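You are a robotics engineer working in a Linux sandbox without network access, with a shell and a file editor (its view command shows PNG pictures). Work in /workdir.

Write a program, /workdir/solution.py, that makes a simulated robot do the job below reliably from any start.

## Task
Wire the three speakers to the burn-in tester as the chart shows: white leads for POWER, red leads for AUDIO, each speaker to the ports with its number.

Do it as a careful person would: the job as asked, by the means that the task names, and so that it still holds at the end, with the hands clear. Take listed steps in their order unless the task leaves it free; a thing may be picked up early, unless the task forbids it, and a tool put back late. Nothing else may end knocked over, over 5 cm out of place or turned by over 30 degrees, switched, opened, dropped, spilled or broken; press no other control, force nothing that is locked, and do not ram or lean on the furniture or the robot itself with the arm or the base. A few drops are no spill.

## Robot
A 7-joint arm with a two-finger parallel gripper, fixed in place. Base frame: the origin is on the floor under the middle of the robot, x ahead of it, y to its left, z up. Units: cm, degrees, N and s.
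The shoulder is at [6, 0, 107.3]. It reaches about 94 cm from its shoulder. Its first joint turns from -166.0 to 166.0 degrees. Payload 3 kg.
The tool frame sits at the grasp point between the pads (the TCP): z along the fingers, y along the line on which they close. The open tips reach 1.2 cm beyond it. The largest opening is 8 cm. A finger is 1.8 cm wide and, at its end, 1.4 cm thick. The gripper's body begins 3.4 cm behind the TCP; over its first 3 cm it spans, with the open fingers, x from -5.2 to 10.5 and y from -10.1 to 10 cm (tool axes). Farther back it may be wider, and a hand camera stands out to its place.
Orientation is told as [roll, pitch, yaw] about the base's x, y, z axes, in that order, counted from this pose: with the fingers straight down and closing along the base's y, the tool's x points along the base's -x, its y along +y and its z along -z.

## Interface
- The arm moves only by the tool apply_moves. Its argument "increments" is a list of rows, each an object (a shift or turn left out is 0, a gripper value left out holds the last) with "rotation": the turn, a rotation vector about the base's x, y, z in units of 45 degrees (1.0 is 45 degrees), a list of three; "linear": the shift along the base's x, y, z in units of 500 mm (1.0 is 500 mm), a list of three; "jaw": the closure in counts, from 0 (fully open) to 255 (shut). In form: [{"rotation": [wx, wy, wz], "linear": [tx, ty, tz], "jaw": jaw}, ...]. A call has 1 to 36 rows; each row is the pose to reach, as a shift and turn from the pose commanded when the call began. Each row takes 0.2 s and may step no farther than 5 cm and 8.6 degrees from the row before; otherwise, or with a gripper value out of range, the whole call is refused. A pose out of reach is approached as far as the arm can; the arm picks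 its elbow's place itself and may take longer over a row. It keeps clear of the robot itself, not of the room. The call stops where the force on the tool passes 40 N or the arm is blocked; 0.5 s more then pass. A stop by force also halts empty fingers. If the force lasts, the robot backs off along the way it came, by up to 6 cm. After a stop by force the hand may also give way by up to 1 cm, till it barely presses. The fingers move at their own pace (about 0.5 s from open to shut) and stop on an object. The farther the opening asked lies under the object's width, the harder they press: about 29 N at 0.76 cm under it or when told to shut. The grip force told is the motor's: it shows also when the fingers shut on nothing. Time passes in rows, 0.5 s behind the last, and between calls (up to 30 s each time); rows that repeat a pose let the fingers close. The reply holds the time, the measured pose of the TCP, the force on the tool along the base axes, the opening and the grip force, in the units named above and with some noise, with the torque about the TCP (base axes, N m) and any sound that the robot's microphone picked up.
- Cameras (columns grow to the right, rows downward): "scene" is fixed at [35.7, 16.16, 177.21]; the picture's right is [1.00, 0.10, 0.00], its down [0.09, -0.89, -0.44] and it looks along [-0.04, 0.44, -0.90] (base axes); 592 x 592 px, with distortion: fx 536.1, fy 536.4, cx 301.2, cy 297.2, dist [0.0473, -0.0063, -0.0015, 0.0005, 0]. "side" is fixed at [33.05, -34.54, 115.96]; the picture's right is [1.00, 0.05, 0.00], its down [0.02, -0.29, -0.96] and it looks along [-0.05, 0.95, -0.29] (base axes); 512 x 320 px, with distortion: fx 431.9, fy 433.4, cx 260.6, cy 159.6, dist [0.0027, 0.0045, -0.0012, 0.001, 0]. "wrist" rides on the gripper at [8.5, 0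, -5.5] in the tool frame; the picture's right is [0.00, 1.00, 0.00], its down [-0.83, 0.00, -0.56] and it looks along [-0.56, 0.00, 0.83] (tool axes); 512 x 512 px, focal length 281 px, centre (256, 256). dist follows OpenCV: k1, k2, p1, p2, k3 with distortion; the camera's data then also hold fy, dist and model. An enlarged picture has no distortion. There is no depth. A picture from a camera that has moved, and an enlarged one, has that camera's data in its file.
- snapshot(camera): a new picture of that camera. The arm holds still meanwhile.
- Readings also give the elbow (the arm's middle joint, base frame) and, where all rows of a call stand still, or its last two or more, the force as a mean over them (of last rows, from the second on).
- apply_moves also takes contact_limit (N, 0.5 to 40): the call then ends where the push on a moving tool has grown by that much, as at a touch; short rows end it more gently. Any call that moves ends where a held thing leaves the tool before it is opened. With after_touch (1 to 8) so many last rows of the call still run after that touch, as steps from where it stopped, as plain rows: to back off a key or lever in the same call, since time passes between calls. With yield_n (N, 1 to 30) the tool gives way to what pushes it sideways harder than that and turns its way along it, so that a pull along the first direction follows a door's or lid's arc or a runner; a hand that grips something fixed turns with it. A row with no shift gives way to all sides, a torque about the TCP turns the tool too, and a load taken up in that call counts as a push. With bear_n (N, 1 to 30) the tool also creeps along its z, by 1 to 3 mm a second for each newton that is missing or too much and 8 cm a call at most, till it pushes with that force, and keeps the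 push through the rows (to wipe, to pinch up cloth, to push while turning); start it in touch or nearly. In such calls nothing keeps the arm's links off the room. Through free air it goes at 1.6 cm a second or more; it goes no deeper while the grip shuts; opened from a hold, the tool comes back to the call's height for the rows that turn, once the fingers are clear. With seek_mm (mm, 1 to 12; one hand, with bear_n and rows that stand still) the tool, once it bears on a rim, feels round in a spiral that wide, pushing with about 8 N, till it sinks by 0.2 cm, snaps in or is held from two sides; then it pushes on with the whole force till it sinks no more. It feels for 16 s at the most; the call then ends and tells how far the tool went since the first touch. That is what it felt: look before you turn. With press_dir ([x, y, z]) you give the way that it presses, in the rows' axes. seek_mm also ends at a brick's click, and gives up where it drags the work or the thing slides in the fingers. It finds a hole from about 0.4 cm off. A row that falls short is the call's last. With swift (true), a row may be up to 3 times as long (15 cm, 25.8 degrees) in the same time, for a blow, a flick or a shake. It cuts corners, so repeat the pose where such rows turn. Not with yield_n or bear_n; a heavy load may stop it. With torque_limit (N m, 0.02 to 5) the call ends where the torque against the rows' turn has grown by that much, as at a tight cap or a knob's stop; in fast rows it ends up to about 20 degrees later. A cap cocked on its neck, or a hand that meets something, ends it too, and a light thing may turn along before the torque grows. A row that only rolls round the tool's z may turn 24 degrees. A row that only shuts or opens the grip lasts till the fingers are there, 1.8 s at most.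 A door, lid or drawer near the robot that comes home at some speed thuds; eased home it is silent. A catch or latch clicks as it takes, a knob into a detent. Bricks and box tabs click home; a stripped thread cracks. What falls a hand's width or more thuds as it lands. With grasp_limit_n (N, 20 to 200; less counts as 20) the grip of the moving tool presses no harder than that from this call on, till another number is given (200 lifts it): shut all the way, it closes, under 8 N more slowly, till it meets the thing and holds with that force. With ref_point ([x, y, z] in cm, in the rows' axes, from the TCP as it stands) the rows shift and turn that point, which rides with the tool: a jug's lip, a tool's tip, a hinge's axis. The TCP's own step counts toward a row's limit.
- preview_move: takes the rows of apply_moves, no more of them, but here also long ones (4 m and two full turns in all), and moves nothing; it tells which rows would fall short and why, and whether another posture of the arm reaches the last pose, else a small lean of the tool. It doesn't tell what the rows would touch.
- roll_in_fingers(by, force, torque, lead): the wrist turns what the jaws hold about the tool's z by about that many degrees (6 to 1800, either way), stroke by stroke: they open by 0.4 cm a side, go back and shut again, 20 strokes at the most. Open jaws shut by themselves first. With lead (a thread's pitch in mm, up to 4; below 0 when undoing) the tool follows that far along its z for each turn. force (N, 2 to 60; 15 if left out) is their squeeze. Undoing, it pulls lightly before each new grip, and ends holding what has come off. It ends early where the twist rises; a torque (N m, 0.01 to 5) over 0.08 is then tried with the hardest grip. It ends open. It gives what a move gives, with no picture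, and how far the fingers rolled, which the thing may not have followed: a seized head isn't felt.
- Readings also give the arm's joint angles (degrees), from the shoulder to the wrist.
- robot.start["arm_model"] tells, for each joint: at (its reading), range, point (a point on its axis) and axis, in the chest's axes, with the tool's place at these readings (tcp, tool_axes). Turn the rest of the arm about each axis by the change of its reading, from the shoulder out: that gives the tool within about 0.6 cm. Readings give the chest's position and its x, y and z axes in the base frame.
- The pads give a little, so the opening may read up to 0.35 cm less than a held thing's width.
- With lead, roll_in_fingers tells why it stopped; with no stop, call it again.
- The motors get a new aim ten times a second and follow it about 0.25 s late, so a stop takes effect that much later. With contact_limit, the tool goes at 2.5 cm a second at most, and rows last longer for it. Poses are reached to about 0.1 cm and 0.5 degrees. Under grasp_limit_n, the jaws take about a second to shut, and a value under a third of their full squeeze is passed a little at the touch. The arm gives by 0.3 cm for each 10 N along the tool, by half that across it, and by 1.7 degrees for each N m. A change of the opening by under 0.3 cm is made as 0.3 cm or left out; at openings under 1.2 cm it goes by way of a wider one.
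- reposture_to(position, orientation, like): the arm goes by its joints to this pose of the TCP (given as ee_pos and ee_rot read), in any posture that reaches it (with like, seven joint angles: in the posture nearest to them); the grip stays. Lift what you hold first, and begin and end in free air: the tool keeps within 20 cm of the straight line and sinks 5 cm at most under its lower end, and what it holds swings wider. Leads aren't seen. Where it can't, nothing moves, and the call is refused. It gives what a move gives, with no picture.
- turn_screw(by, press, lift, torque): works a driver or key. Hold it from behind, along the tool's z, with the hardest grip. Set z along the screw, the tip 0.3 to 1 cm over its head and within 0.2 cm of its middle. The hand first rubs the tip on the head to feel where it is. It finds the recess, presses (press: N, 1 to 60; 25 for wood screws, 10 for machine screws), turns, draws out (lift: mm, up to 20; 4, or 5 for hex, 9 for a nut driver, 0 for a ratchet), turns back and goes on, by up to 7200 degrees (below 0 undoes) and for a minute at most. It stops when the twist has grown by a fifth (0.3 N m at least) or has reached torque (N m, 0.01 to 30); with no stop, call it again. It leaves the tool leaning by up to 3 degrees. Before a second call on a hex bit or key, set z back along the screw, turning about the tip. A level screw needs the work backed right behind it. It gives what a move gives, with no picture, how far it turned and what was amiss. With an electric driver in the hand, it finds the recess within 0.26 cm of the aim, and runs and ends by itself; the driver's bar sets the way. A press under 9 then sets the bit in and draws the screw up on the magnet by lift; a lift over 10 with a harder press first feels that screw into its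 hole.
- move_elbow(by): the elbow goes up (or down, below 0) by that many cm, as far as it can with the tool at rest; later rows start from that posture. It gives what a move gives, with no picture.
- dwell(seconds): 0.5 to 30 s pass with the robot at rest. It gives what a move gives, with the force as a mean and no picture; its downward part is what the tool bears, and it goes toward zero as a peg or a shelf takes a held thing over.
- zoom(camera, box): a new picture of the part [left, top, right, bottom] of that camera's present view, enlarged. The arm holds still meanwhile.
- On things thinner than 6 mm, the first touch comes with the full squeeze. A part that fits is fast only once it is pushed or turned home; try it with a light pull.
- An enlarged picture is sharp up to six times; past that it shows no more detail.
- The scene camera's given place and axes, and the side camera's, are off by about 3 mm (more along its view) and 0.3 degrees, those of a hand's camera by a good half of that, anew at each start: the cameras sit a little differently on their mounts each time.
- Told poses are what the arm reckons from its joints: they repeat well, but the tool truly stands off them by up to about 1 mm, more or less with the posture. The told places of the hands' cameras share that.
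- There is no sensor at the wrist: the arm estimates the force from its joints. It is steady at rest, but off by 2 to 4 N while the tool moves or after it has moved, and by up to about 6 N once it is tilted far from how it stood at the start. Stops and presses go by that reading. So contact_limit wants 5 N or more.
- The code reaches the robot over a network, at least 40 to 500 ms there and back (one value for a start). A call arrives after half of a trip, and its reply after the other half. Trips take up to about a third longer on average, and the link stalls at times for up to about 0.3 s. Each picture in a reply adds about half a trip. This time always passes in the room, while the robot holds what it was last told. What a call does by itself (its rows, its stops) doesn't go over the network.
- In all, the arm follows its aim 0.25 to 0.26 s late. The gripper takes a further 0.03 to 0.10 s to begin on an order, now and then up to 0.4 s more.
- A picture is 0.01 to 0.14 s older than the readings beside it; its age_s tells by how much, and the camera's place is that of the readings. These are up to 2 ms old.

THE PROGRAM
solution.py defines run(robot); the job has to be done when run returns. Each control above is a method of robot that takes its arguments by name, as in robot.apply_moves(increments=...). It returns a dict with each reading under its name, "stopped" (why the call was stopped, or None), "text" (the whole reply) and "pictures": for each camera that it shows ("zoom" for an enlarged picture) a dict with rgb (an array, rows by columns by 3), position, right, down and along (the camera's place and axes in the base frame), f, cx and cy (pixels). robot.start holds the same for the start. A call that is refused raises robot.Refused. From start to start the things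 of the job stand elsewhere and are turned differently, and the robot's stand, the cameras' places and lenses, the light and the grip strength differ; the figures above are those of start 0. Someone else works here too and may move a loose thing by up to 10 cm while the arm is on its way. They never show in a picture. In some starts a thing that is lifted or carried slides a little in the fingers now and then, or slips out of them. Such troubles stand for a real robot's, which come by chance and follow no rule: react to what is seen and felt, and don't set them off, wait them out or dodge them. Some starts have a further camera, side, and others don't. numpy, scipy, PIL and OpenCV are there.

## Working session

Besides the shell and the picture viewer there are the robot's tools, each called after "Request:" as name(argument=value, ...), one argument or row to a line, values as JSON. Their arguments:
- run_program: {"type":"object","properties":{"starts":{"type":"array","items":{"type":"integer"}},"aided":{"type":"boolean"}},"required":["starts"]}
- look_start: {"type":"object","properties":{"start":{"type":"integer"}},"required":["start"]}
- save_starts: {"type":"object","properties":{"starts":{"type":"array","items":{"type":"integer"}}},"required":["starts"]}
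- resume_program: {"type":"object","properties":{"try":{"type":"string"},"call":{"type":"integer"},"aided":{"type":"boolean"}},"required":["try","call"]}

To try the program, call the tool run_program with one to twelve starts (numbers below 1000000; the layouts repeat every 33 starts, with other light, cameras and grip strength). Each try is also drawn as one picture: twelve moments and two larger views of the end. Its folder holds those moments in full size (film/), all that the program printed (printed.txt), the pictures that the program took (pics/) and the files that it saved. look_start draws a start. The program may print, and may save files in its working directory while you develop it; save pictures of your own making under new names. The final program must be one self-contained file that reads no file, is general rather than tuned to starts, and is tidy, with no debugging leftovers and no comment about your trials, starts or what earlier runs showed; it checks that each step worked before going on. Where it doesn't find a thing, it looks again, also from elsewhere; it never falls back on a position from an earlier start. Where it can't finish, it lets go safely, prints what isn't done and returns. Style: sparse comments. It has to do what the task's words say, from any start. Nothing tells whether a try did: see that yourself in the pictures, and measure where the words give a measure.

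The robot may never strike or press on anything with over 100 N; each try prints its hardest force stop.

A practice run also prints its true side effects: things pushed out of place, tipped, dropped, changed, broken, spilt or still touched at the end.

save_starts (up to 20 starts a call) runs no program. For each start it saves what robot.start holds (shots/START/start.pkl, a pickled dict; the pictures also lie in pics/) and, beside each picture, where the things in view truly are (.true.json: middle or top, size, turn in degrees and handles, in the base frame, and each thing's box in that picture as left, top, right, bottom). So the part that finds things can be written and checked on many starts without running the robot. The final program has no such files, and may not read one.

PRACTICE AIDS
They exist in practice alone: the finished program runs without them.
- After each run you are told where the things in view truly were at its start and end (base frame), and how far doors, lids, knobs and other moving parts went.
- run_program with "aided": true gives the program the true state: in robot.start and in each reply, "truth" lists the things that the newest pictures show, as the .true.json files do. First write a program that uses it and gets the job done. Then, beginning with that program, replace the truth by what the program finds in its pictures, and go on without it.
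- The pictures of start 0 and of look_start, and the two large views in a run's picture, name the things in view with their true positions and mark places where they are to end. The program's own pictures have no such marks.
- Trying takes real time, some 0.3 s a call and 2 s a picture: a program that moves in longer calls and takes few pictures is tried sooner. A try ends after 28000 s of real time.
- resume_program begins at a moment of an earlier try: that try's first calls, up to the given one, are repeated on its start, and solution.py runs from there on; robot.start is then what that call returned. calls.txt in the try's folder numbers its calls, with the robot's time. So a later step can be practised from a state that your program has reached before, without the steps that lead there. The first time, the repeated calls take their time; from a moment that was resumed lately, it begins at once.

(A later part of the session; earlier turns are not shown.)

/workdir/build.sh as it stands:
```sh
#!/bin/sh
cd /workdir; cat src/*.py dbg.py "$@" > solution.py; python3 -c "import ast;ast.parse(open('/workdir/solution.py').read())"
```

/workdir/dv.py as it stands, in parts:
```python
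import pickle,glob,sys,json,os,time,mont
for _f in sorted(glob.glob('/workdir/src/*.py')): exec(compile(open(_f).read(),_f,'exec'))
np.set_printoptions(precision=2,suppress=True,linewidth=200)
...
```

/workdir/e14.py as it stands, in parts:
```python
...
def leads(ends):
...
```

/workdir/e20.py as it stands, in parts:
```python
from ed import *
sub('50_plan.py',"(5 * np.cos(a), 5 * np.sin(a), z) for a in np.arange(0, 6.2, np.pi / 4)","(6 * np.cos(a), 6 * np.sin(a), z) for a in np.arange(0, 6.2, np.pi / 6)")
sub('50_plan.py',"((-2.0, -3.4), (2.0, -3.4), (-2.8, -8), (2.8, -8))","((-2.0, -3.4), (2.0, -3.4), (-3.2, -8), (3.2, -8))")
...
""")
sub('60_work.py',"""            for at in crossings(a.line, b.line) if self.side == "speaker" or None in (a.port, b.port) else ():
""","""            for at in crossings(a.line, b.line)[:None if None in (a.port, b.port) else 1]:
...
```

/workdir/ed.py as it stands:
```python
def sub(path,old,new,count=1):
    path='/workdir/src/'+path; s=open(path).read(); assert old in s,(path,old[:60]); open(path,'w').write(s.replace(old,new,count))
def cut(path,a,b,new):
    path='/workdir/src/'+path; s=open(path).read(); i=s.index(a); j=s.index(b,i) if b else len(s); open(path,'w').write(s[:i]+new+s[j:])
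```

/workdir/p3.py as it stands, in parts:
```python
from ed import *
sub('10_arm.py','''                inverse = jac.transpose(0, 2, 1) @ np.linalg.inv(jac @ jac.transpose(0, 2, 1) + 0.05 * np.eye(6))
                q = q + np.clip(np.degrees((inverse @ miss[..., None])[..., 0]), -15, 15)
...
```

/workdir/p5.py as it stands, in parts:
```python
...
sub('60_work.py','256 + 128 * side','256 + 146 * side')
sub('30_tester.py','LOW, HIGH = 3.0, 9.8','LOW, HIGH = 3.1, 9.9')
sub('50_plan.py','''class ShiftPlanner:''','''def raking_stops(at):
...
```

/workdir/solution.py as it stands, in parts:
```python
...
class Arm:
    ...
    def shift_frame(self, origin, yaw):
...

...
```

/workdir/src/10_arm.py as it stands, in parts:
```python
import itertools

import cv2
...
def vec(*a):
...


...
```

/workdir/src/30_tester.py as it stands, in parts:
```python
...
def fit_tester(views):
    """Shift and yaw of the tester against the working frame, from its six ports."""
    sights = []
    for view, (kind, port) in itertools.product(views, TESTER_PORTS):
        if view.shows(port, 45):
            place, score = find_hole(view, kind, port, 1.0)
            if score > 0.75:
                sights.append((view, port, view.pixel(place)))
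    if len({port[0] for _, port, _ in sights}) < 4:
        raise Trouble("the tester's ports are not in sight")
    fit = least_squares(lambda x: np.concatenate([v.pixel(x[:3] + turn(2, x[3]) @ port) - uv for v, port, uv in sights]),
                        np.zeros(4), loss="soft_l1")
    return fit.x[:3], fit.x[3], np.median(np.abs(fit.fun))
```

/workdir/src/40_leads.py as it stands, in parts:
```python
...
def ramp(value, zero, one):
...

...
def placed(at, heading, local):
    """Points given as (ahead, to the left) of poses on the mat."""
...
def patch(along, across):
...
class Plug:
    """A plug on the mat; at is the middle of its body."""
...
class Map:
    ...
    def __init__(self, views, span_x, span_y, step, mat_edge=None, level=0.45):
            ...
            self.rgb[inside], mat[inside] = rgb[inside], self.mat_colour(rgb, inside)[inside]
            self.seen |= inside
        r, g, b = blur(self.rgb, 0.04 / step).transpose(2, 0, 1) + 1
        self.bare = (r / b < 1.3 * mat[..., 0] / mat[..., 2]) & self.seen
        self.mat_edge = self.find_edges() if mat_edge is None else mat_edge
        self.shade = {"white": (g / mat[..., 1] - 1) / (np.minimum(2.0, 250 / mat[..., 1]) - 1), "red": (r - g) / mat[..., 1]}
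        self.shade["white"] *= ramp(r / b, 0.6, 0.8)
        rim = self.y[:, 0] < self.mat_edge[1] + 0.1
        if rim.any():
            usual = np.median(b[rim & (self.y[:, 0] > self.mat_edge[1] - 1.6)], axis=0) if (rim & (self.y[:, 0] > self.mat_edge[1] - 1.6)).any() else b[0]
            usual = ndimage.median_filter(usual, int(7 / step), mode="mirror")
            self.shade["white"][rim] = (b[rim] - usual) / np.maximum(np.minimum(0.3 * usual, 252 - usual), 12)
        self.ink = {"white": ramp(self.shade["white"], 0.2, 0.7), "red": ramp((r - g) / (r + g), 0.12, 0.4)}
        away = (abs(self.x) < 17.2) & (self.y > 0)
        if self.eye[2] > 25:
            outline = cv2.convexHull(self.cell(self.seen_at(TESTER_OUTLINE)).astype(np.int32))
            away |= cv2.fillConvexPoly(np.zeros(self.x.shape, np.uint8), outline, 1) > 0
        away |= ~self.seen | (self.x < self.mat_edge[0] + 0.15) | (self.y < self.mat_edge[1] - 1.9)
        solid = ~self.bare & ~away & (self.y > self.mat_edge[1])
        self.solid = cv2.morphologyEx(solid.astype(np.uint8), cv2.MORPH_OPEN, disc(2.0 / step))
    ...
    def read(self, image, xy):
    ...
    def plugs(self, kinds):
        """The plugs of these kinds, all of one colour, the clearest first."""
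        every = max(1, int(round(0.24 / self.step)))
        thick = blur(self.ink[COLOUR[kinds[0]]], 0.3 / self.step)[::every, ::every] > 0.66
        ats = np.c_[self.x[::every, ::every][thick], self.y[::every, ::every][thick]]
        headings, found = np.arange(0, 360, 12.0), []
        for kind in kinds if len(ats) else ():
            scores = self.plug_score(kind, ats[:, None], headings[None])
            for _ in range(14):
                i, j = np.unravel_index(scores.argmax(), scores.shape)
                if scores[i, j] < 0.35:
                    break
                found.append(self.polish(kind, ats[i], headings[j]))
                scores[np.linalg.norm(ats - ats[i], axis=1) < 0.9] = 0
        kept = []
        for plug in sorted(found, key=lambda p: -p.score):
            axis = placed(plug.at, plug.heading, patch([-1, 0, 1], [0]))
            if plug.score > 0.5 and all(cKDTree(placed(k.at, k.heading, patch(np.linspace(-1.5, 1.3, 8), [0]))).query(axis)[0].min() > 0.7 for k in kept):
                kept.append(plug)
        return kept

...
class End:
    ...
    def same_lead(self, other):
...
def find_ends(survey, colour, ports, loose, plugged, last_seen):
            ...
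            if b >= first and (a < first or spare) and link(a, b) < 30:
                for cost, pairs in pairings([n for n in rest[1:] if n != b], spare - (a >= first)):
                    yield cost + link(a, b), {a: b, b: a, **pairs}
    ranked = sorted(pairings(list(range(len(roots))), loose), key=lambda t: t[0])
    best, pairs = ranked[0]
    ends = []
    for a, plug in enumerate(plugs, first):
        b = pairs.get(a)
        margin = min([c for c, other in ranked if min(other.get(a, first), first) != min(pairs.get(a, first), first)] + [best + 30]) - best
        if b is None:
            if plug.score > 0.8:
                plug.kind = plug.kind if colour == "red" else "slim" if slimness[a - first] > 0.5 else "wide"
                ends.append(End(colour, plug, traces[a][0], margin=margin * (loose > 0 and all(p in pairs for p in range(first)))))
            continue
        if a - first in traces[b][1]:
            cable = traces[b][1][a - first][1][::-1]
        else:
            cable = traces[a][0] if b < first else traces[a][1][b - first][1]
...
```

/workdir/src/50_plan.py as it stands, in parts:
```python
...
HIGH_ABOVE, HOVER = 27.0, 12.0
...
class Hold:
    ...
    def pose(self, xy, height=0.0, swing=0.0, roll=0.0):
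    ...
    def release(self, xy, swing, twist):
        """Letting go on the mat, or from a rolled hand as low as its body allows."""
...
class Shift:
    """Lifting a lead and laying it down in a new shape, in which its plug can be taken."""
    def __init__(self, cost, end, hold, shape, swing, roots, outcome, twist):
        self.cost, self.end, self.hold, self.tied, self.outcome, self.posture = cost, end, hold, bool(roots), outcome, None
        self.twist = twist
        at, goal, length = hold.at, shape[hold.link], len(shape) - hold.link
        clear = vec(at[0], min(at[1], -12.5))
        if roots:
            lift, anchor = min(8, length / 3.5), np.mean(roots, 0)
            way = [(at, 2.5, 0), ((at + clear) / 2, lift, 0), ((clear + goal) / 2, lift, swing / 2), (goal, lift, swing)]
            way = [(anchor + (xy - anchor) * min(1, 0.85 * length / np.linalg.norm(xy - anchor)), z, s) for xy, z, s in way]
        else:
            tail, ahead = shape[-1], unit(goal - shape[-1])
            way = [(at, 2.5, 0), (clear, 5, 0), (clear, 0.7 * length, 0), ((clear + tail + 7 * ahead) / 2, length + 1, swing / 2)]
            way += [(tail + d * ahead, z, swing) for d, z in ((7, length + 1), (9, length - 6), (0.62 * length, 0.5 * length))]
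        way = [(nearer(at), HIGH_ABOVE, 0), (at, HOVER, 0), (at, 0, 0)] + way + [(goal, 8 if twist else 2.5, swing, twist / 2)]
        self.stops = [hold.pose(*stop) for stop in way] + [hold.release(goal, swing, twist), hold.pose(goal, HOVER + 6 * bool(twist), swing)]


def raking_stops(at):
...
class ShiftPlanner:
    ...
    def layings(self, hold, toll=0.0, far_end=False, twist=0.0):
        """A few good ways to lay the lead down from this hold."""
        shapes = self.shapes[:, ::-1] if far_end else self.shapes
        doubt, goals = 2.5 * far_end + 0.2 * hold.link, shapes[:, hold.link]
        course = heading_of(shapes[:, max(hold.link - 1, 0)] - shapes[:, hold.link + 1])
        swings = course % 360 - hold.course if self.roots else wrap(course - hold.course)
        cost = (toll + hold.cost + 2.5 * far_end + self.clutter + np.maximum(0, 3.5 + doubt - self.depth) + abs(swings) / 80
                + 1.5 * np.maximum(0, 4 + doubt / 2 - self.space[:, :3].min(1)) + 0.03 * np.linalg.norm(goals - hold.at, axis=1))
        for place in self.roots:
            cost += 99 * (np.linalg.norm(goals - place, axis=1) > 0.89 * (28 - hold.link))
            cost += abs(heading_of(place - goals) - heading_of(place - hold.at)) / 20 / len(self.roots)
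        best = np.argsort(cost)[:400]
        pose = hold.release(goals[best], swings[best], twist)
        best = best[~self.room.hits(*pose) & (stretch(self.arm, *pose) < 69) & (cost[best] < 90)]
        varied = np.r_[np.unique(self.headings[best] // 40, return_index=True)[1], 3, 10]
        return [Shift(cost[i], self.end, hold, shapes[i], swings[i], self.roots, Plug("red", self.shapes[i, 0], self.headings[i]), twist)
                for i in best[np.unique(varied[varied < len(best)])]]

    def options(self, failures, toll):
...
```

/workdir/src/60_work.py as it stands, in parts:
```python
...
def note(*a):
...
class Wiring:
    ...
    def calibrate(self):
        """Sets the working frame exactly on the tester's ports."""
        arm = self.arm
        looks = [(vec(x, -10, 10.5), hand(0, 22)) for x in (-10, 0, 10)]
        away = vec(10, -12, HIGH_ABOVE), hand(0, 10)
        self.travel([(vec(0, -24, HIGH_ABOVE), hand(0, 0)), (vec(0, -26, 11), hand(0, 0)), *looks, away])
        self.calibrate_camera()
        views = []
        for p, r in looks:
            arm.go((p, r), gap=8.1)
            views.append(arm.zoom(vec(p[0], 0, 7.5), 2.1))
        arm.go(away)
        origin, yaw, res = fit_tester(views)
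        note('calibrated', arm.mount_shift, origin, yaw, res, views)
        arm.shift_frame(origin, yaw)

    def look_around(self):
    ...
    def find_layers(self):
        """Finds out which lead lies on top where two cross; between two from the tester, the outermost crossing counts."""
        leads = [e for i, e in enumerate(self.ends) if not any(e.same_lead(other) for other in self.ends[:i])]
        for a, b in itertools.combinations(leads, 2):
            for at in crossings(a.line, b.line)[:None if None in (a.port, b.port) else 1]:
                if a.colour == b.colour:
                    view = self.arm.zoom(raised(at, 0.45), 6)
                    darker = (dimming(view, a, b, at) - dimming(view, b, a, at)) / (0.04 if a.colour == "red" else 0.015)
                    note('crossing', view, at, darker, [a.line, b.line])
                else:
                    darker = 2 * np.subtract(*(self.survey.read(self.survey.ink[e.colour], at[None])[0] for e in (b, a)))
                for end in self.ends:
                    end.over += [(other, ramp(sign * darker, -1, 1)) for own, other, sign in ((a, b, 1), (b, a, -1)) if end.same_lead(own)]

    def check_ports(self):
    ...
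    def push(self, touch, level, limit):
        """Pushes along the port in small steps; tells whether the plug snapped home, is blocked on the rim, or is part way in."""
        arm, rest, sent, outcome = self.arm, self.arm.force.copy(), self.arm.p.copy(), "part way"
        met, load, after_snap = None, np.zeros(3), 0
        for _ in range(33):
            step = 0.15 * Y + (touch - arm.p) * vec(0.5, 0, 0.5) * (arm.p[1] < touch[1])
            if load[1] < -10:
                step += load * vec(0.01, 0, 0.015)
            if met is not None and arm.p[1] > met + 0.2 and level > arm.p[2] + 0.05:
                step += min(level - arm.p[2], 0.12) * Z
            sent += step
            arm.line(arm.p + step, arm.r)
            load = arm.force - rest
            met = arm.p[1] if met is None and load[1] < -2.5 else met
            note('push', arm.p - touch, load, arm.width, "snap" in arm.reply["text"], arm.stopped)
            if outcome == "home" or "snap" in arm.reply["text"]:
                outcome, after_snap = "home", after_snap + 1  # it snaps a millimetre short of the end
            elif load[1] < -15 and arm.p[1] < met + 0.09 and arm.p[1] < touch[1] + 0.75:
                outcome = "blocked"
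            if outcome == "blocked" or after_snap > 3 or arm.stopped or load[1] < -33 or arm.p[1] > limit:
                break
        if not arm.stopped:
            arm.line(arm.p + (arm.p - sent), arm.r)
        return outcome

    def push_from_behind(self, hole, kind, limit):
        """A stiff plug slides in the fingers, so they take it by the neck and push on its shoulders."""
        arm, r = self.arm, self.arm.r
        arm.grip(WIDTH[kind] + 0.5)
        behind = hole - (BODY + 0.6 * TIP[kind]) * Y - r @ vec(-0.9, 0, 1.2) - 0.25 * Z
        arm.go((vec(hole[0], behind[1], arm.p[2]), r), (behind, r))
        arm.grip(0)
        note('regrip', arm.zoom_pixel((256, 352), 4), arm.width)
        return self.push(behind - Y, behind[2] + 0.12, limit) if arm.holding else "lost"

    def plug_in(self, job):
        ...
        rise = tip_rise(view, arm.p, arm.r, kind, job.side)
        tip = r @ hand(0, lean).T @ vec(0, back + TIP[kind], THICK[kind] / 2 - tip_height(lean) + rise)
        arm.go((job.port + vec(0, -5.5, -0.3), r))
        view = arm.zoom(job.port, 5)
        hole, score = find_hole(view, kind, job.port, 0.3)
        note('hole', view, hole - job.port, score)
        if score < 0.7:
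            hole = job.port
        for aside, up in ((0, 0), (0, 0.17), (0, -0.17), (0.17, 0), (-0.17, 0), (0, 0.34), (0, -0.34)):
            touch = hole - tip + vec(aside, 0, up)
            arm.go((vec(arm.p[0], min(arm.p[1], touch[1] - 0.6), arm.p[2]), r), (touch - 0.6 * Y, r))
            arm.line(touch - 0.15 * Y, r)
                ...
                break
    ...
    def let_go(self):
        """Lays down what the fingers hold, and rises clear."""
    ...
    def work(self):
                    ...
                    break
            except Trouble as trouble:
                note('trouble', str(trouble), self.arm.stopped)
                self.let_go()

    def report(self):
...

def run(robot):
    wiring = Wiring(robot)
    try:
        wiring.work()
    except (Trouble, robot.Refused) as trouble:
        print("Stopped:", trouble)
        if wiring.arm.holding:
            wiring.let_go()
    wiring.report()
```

```bash
cd /workdir && cat > e21.py <<'E'
from ed import *
sub('60_work.py',"""        for aside, up in ((0, 0), (0, 0.17), (0, -0.17), (0.17, 0), (-0.17, 0), (0, 0.34), (0, -0.34)):
            touch = hole - tip + vec(aside, 0, up)
""","""        for aside, off in ((0, 0), (0, 0.16), (0, -0.17), (0.17, 0), (-0.17, 0), (0, 0.32), (0, -0.34)):
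            touch = hole - tip + vec(aside, 0, (off + 0.03) * (-1 if kind == "slim" else 1))
""")
sub('60_work.py',"arm.p[1] < touch[1] + 0.75:","arm.p[1] < touch[1] + 1:")
sub('60_work.py',"return self.push(behind - Y, behind[2] + 0.12, limit)","return self.push(behind - 1.5 * Y, behind[2] + 0.12, limit)")
sub('60_work.py',"""        origin, yaw, res = fit_tester(views)
        note('calibrated', arm.mount_shift, origin, yaw, res, views)
        arm.shift_frame(origin, yaw)
""","""        arm.shift_frame(*fit_tester(views))
        note('calibrated', arm.mount_shift)
""")
sub('30_tester.py',"return fit.x[:3], fit.x[3], np.median(np.abs(fit.fun))","return fit.x[:3], fit.x[3]")
sub('40_leads.py',"""        if rim.any():
            usual = np.median(b[rim & (self.y[:, 0] > self.mat_edge[1] - 1.6)], axis=0) if (rim & (self.y[:, 0] > self.mat_edge[1] - 1.6)).any() else b[0]
            usual = ndimage.median_filter(usual, int(7 / step), mode="mirror")
""","""        if rim.any():  # the bench's pale edge, where white shows only faintly
            bench = rim & (self.y[:, 0] > self.mat_edge[1] - 1.6)
            usual = ndimage.median_filter(np.median(b[bench], axis=0) if bench.any() else b[0], int(7 / step), mode="mirror")
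""")
sub('60_work.py',"""            except Trouble as trouble:
                note('trouble', str(trouble), self.arm.stopped)
""","""            except (Trouble, self.robot.Refused) as trouble:
                note('trouble', str(trouble), self.arm.stopped)
""")
cut('60_work.py',"def run(robot):",None,'''def run(robot):
    wiring = Wiring(robot)
    try:
        wiring.work()
    except Exception as error:
        print("Stopped:", error)
        if wiring.survey:
            with contextlib.suppress(robot.Refused):
                wiring.let_go()
    wiring.report()
''')
sub('10_arm.py',"import itertools\n",'''"""Wires three speakers to the burn-in tester: white leads for POWER, red leads for AUDIO, number to number.

Each round surveys the mat with the hand camera and traces the leads. Then it plugs one end in, or moves a lead
to where its plug can be taken. The tester's six ports are filled first, and then the speakers'. Units: cm, degrees, N.
"""
import contextlib
import itertools
''')
E
python3 e21.py && cat > final.py <<'E'
import ast,glob,re
src=''.join(open(f).read() for f in sorted(glob.glob('/workdir/src/*.py')))
tree=ast.parse(src); lines=src.split('\n'); drop=set()
isnote=lambda n: isinstance(n,ast.Expr) and isinstance(n.value,ast.Call) and getattr(n.value.func,'id','')=='note'
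for n in ast.walk(tree):
    if isnote(n) or isinstance(n,ast.If) and all(map(isnote,n.body)) and not n.orelse: drop|=set(range(n.lineno,n.end_lineno+1))
    if isinstance(n,ast.FunctionDef) and n.name=='note': drop|=set(range(n.lineno,n.end_lineno+3))
out='\n'.join(l for i,l in enumerate(lines,1) if i not in drop)
out=out.replace("except (Trouble, self.robot.Refused) as trouble:","except (Trouble, self.robot.Refused):")
ast.parse(out); assert 'note' not in out
open('/workdir/solution.py','w').write(out); print(out.count('\n'),'lines; longest',max(map(len,out.split('\n'))))
E
python3 final.py; python3 -m pyflakes solution.py 2>&1 | head; awk 'length>135{print FILENAME":"FNR": "length}' solution.py; grep -n "#" solution.py | grep -v "# ----"
```

```text
1610 lines; longest 154
python3.13: No module named pyflakes
solution.py:597: 154
solution.py:735: 139
solution.py:1008: 141
solution.py:1093: 137
solution.py:1222: 139
60:    MAST = vec(-17, 18)  # the stand's mast, from the shoulder
352:# Its frame: x to the right along its face, y into it, z up from the mat.
376:GROUPS = {"white": (0, 1, 2), "red": (5, 4, 3)}  # the ports in the order in which they are filled
515:        if rim.any():  # the bench's pale edge, where white shows only faintly
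669:        self.over = []  # the leads that cross this one, and how surely they lie on top
754:PICK = {"tester": (32.0, 2.4), "speaker": (20.0, 2.0)}  # lean of the hand; grasp point behind the plug's front
843:    if kind == "wide" and rear - front > 0.045:  # nose down: the front hides behind the rear
870:# For each of the tester's ports: where a hanging lead is let down, so that the six free ends fan out.
874:CARRYING = ((34, 0), (15, 0), (0, 0), (45, 40))  # lean and outward turn of the hand up there, to suit the arm's reach
1035:            if other.port is not None:  # lifted across a lead that lies on it, it would wind round that one
1293:        lost = {e.colour for e in awkward if not e.plug}  # a plug out of sight leaves all of its colour in doubt
1372:                outcome, after_snap = "home", after_snap + 1  # it snaps a millimetre short of the end
```

```bash
cd /workdir && cat > e22.py <<'E'
from ed import *
sub('40_leads.py',"""            if plug.score > 0.5 and all(cKDTree(placed(k.at, k.heading, patch(np.linspace(-1.5, 1.3, 8), [0]))).query(axis)[0].min() > 0.7 for k in kept):
""","""            taken = [cKDTree(placed(k.at, k.heading, patch(np.linspace(-1.5, 1.3, 8), [0]))) for k in kept]
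            if plug.score > 0.5 and all(body.query(axis)[0].min() > 0.7 for body in taken):
""")
sub('40_leads.py',"""        margin = min([c for c, other in ranked if min(other.get(a, first), first) != min(pairs.get(a, first), first)] + [best + 30]) - best
""","""        rivals = [cost for cost, other in ranked if min(other.get(a, first), first) != min(pairs.get(a, first), first)]
        margin = min(rivals + [best + 30]) - best
""")
sub('50_plan.py',"""        self.stops = [hold.pose(*stop) for stop in way] + [hold.release(goal, swing, twist), hold.pose(goal, HOVER + 6 * bool(twist), swing)]
""","""        self.stops = [hold.pose(*stop) for stop in way]
        self.stops += [hold.release(goal, swing, twist), hold.pose(goal, HOVER + 6 * bool(twist), swing)]
""")
sub('50_plan.py',"""        return [Shift(cost[i], self.end, hold, shapes[i], swings[i], self.roots, Plug("red", self.shapes[i, 0], self.headings[i]), twist)
                for i in best[np.unique(varied[varied < len(best)])]]
""","""        outcomes = {i: Plug("red", self.shapes[i, 0], self.headings[i]) for i in best[np.unique(varied[varied < len(best)])]}
        return [Shift(cost[i], self.end, hold, shapes[i], swings[i], self.roots, plug, twist) for i, plug in outcomes.items()]
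""")
sub('60_work.py',"""                for end in self.ends:
                    end.over += [(other, ramp(sign * darker, -1, 1)) for own, other, sign in ((a, b, 1), (b, a, -1)) if end.same_lead(own)]
""","""                for own, other, sign in ((a, b, 1), (b, a, -1)):
                    for end in filter(own.same_lead, self.ends):
                        end.over.append((other, ramp(sign * darker, -1, 1)))
""")
E
python3 e22.py; python3 final.py; python3 - <<'E'
import ast,re,collections
s=open('/workdir/solution.py').read(); t=ast.parse(s)
cnt=collections.Counter(re.findall(r'[A-Za-z_]\w*',s))
defs=[n.name for n in ast.walk(t) if isinstance(n,(ast.FunctionDef,ast.ClassDef))]+[x.id for n in ast.walk(t) if isinstance(n,ast.Assign) for tg in n.targets for x in ast.walk(tg) if isinstance(x,ast.Name)]+[x.attr for n in ast.walk(t) if isinstance(n,ast.Assign) for tg in n.targets for x in ast.walk(tg) if isinstance(x,ast.Attribute)]
print('used once:',sorted({d for d in defs if cnt[d]<2}))
for f in ast.walk(t):
    if isinstance(f,ast.FunctionDef):
        st={x.id for x in ast.walk(f) if isinstance(x,ast.Name) and isinstance(x.ctx,ast.Store)}|{a.arg for a in f.args.args}
        ld={x.id for x in ast.walk(f) if isinstance(x,ast.Name) and isinstance(x.ctx,ast.Load)}
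        u=st-ld-{'_','self'}
        if u: print(f.name,u)
at=collections.Counter((x.attr) for x in ast.walk(t) if isinstance(x,ast.Attribute) and isinstance(x.ctx,ast.Load))
print('attrs never read:',{x.attr for x in ast.walk(t) if isinstance(x,ast.Attribute) and isinstance(x.ctx,ast.Store) and not at[x.attr]})
E
grep -n "def same_lead" -A2 solution.py
```

```text
1614 lines; longest 133
used once: ['__call__']
attrs never read: {'margin'}
672:    def same_lead(self, other):
673-        return other is self or self.mate is not None and other.plug is self.mate
674-
```

```bash
cd /workdir && sed -i 's/^ast.parse(out)/out=out.replace("self.margin, self.sure = margin, margin > 4","self.sure = margin > 4")\nast.parse(out)/' final.py && python3 final.py && cp solution.py keep_final1.py && grep -n "margin > 4" solution.py && sed -n 1,22p solution.py && sed -n '/the work/,+14p' solution.py && tail -42 solution.py
```

```text
1614 lines; longest 133
668:        self.sure = margin > 4
"""Wires three speakers to the burn-in tester: white leads for POWER, red leads for AUDIO, number to number.

Each round surveys the mat with the hand camera and traces the leads. Then it plugs one end in, or moves a lead
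to where its plug can be taken. The tester's six ports are filled first, and then the speakers'. Units: cm, degrees, N.
"""
import contextlib
import itertools

import cv2
import numpy as np
from scipy import ndimage
from scipy.optimize import least_squares
from scipy.spatial import cKDTree
from scipy.spatial.transform import Rotation

X, Y, Z = np.eye(3)
DOWN = np.diag([-1.0, 1.0, -1.0])


class Trouble(Exception):
    """A step did not work."""

    """Shift and yaw of the tester against the working frame, from its six ports."""
    sights = []
    for view, (kind, port) in itertools.product(views, TESTER_PORTS):
        if view.shows(port, 45):
            place, score = find_hole(view, kind, port, 1.0)
            if score > 0.75:
                sights.append((view, port, view.pixel(place)))
    if len({port[0] for _, port, _ in sights}) < 4:
        raise Trouble("the tester's ports are not in sight")
    fit = least_squares(lambda x: np.concatenate([v.pixel(x[:3] + turn(2, x[3]) @ port) - uv for v, port, uv in sights]),
                        np.zeros(4), loss="soft_l1")
    return fit.x[:3], fit.x[3]


# ---------------------------------------------------------------- seeing the leads
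# ---------------------------------------------------------------- the work

class Wiring:
    ROUNDS = 80

    def __init__(self, robot):
        self.robot, self.arm = robot, Arm(robot)
        self.done = {"tester": set(), "speaker": set()}
        self.failures, self.last_seen, self.tidied, self.ends = [], {}, 0, []
        self.survey = self.room = self.mat_edge = self.on_top = None
        self.gaping, self.mended = [], []
        self.aims, self.on_edge, self.twisted, self.twists = [], [], None, itertools.cycle((0, 0, 60, 0, 0, -60))

    @property
    def side(self):
        """Sets the working frame exactly on the tester's ports."""
        arm = self.arm
        looks = [(vec(x, -10, 10.5), hand(0, 22)) for x in (-10, 0, 10)]
        away = vec(10, -12, HIGH_ABOVE), hand(0, 10)
        self.travel([(vec(0, -24, HIGH_ABOVE), hand(0, 0)), (vec(0, -26, 11), hand(0, 0)), *looks, away])
        self.calibrate_camera()
        views = []
        for p, r in looks:
            arm.go((p, r), gap=8.1)
            views.append(arm.zoom(vec(p[0], 0, 7.5), 2.1))
        arm.go(away)
        arm.shift_frame(*fit_tester(views))

    def look_around(self):
        arm = self.arm
            shift = self.choose_shift(cornered, 20)
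            if not shift and self.rake(cornered[0]):
                return True
        if not shift and awkward and (job is None or self.tidied < 2):
            shift = self.choose_shift(awkward, 10 + job.end.burden() if job else 90)
        if shift:
            self.do_shift(shift)
        elif job:
            self.do_job(job)
        return bool(job or shift)

    def work(self):
        self.find_tester()
        self.calibrate()
        idle = 0
        for _ in range(self.ROUNDS):
            try:
                if len(self.done["speaker"]) == 6 and not self.check_ports() and not self.mend():
                    break
                idle = 0 if len(self.done["speaker"]) == 6 or self.step() else idle + 1
                if idle == 2:
                    break
            except (Trouble, self.robot.Refused):
                self.let_go()

    def report(self):
        missing = [f"the {'POWER' if i < 3 else 'AUDIO'} lead {i % 3 + 1} is not in the {side}"
                   for side in self.done for i in range(6) if i not in self.done[side]]
        missing += [f"the {'POWER' if i < 3 else 'AUDIO'} plug of speaker {i % 3 + 1} may not be quite home" for i in self.gaping]
        print("Not done: " + "; ".join(missing) + "." if missing else "All six leads are plugged in at both ends.")


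def run(robot):
    wiring = Wiring(robot)
    try:
        wiring.work()
    except Exception as error:
        print("Stopped:", error)
        if wiring.survey:
            with contextlib.suppress(robot.Refused):
                wiring.let_go()
    wiring.report()
```

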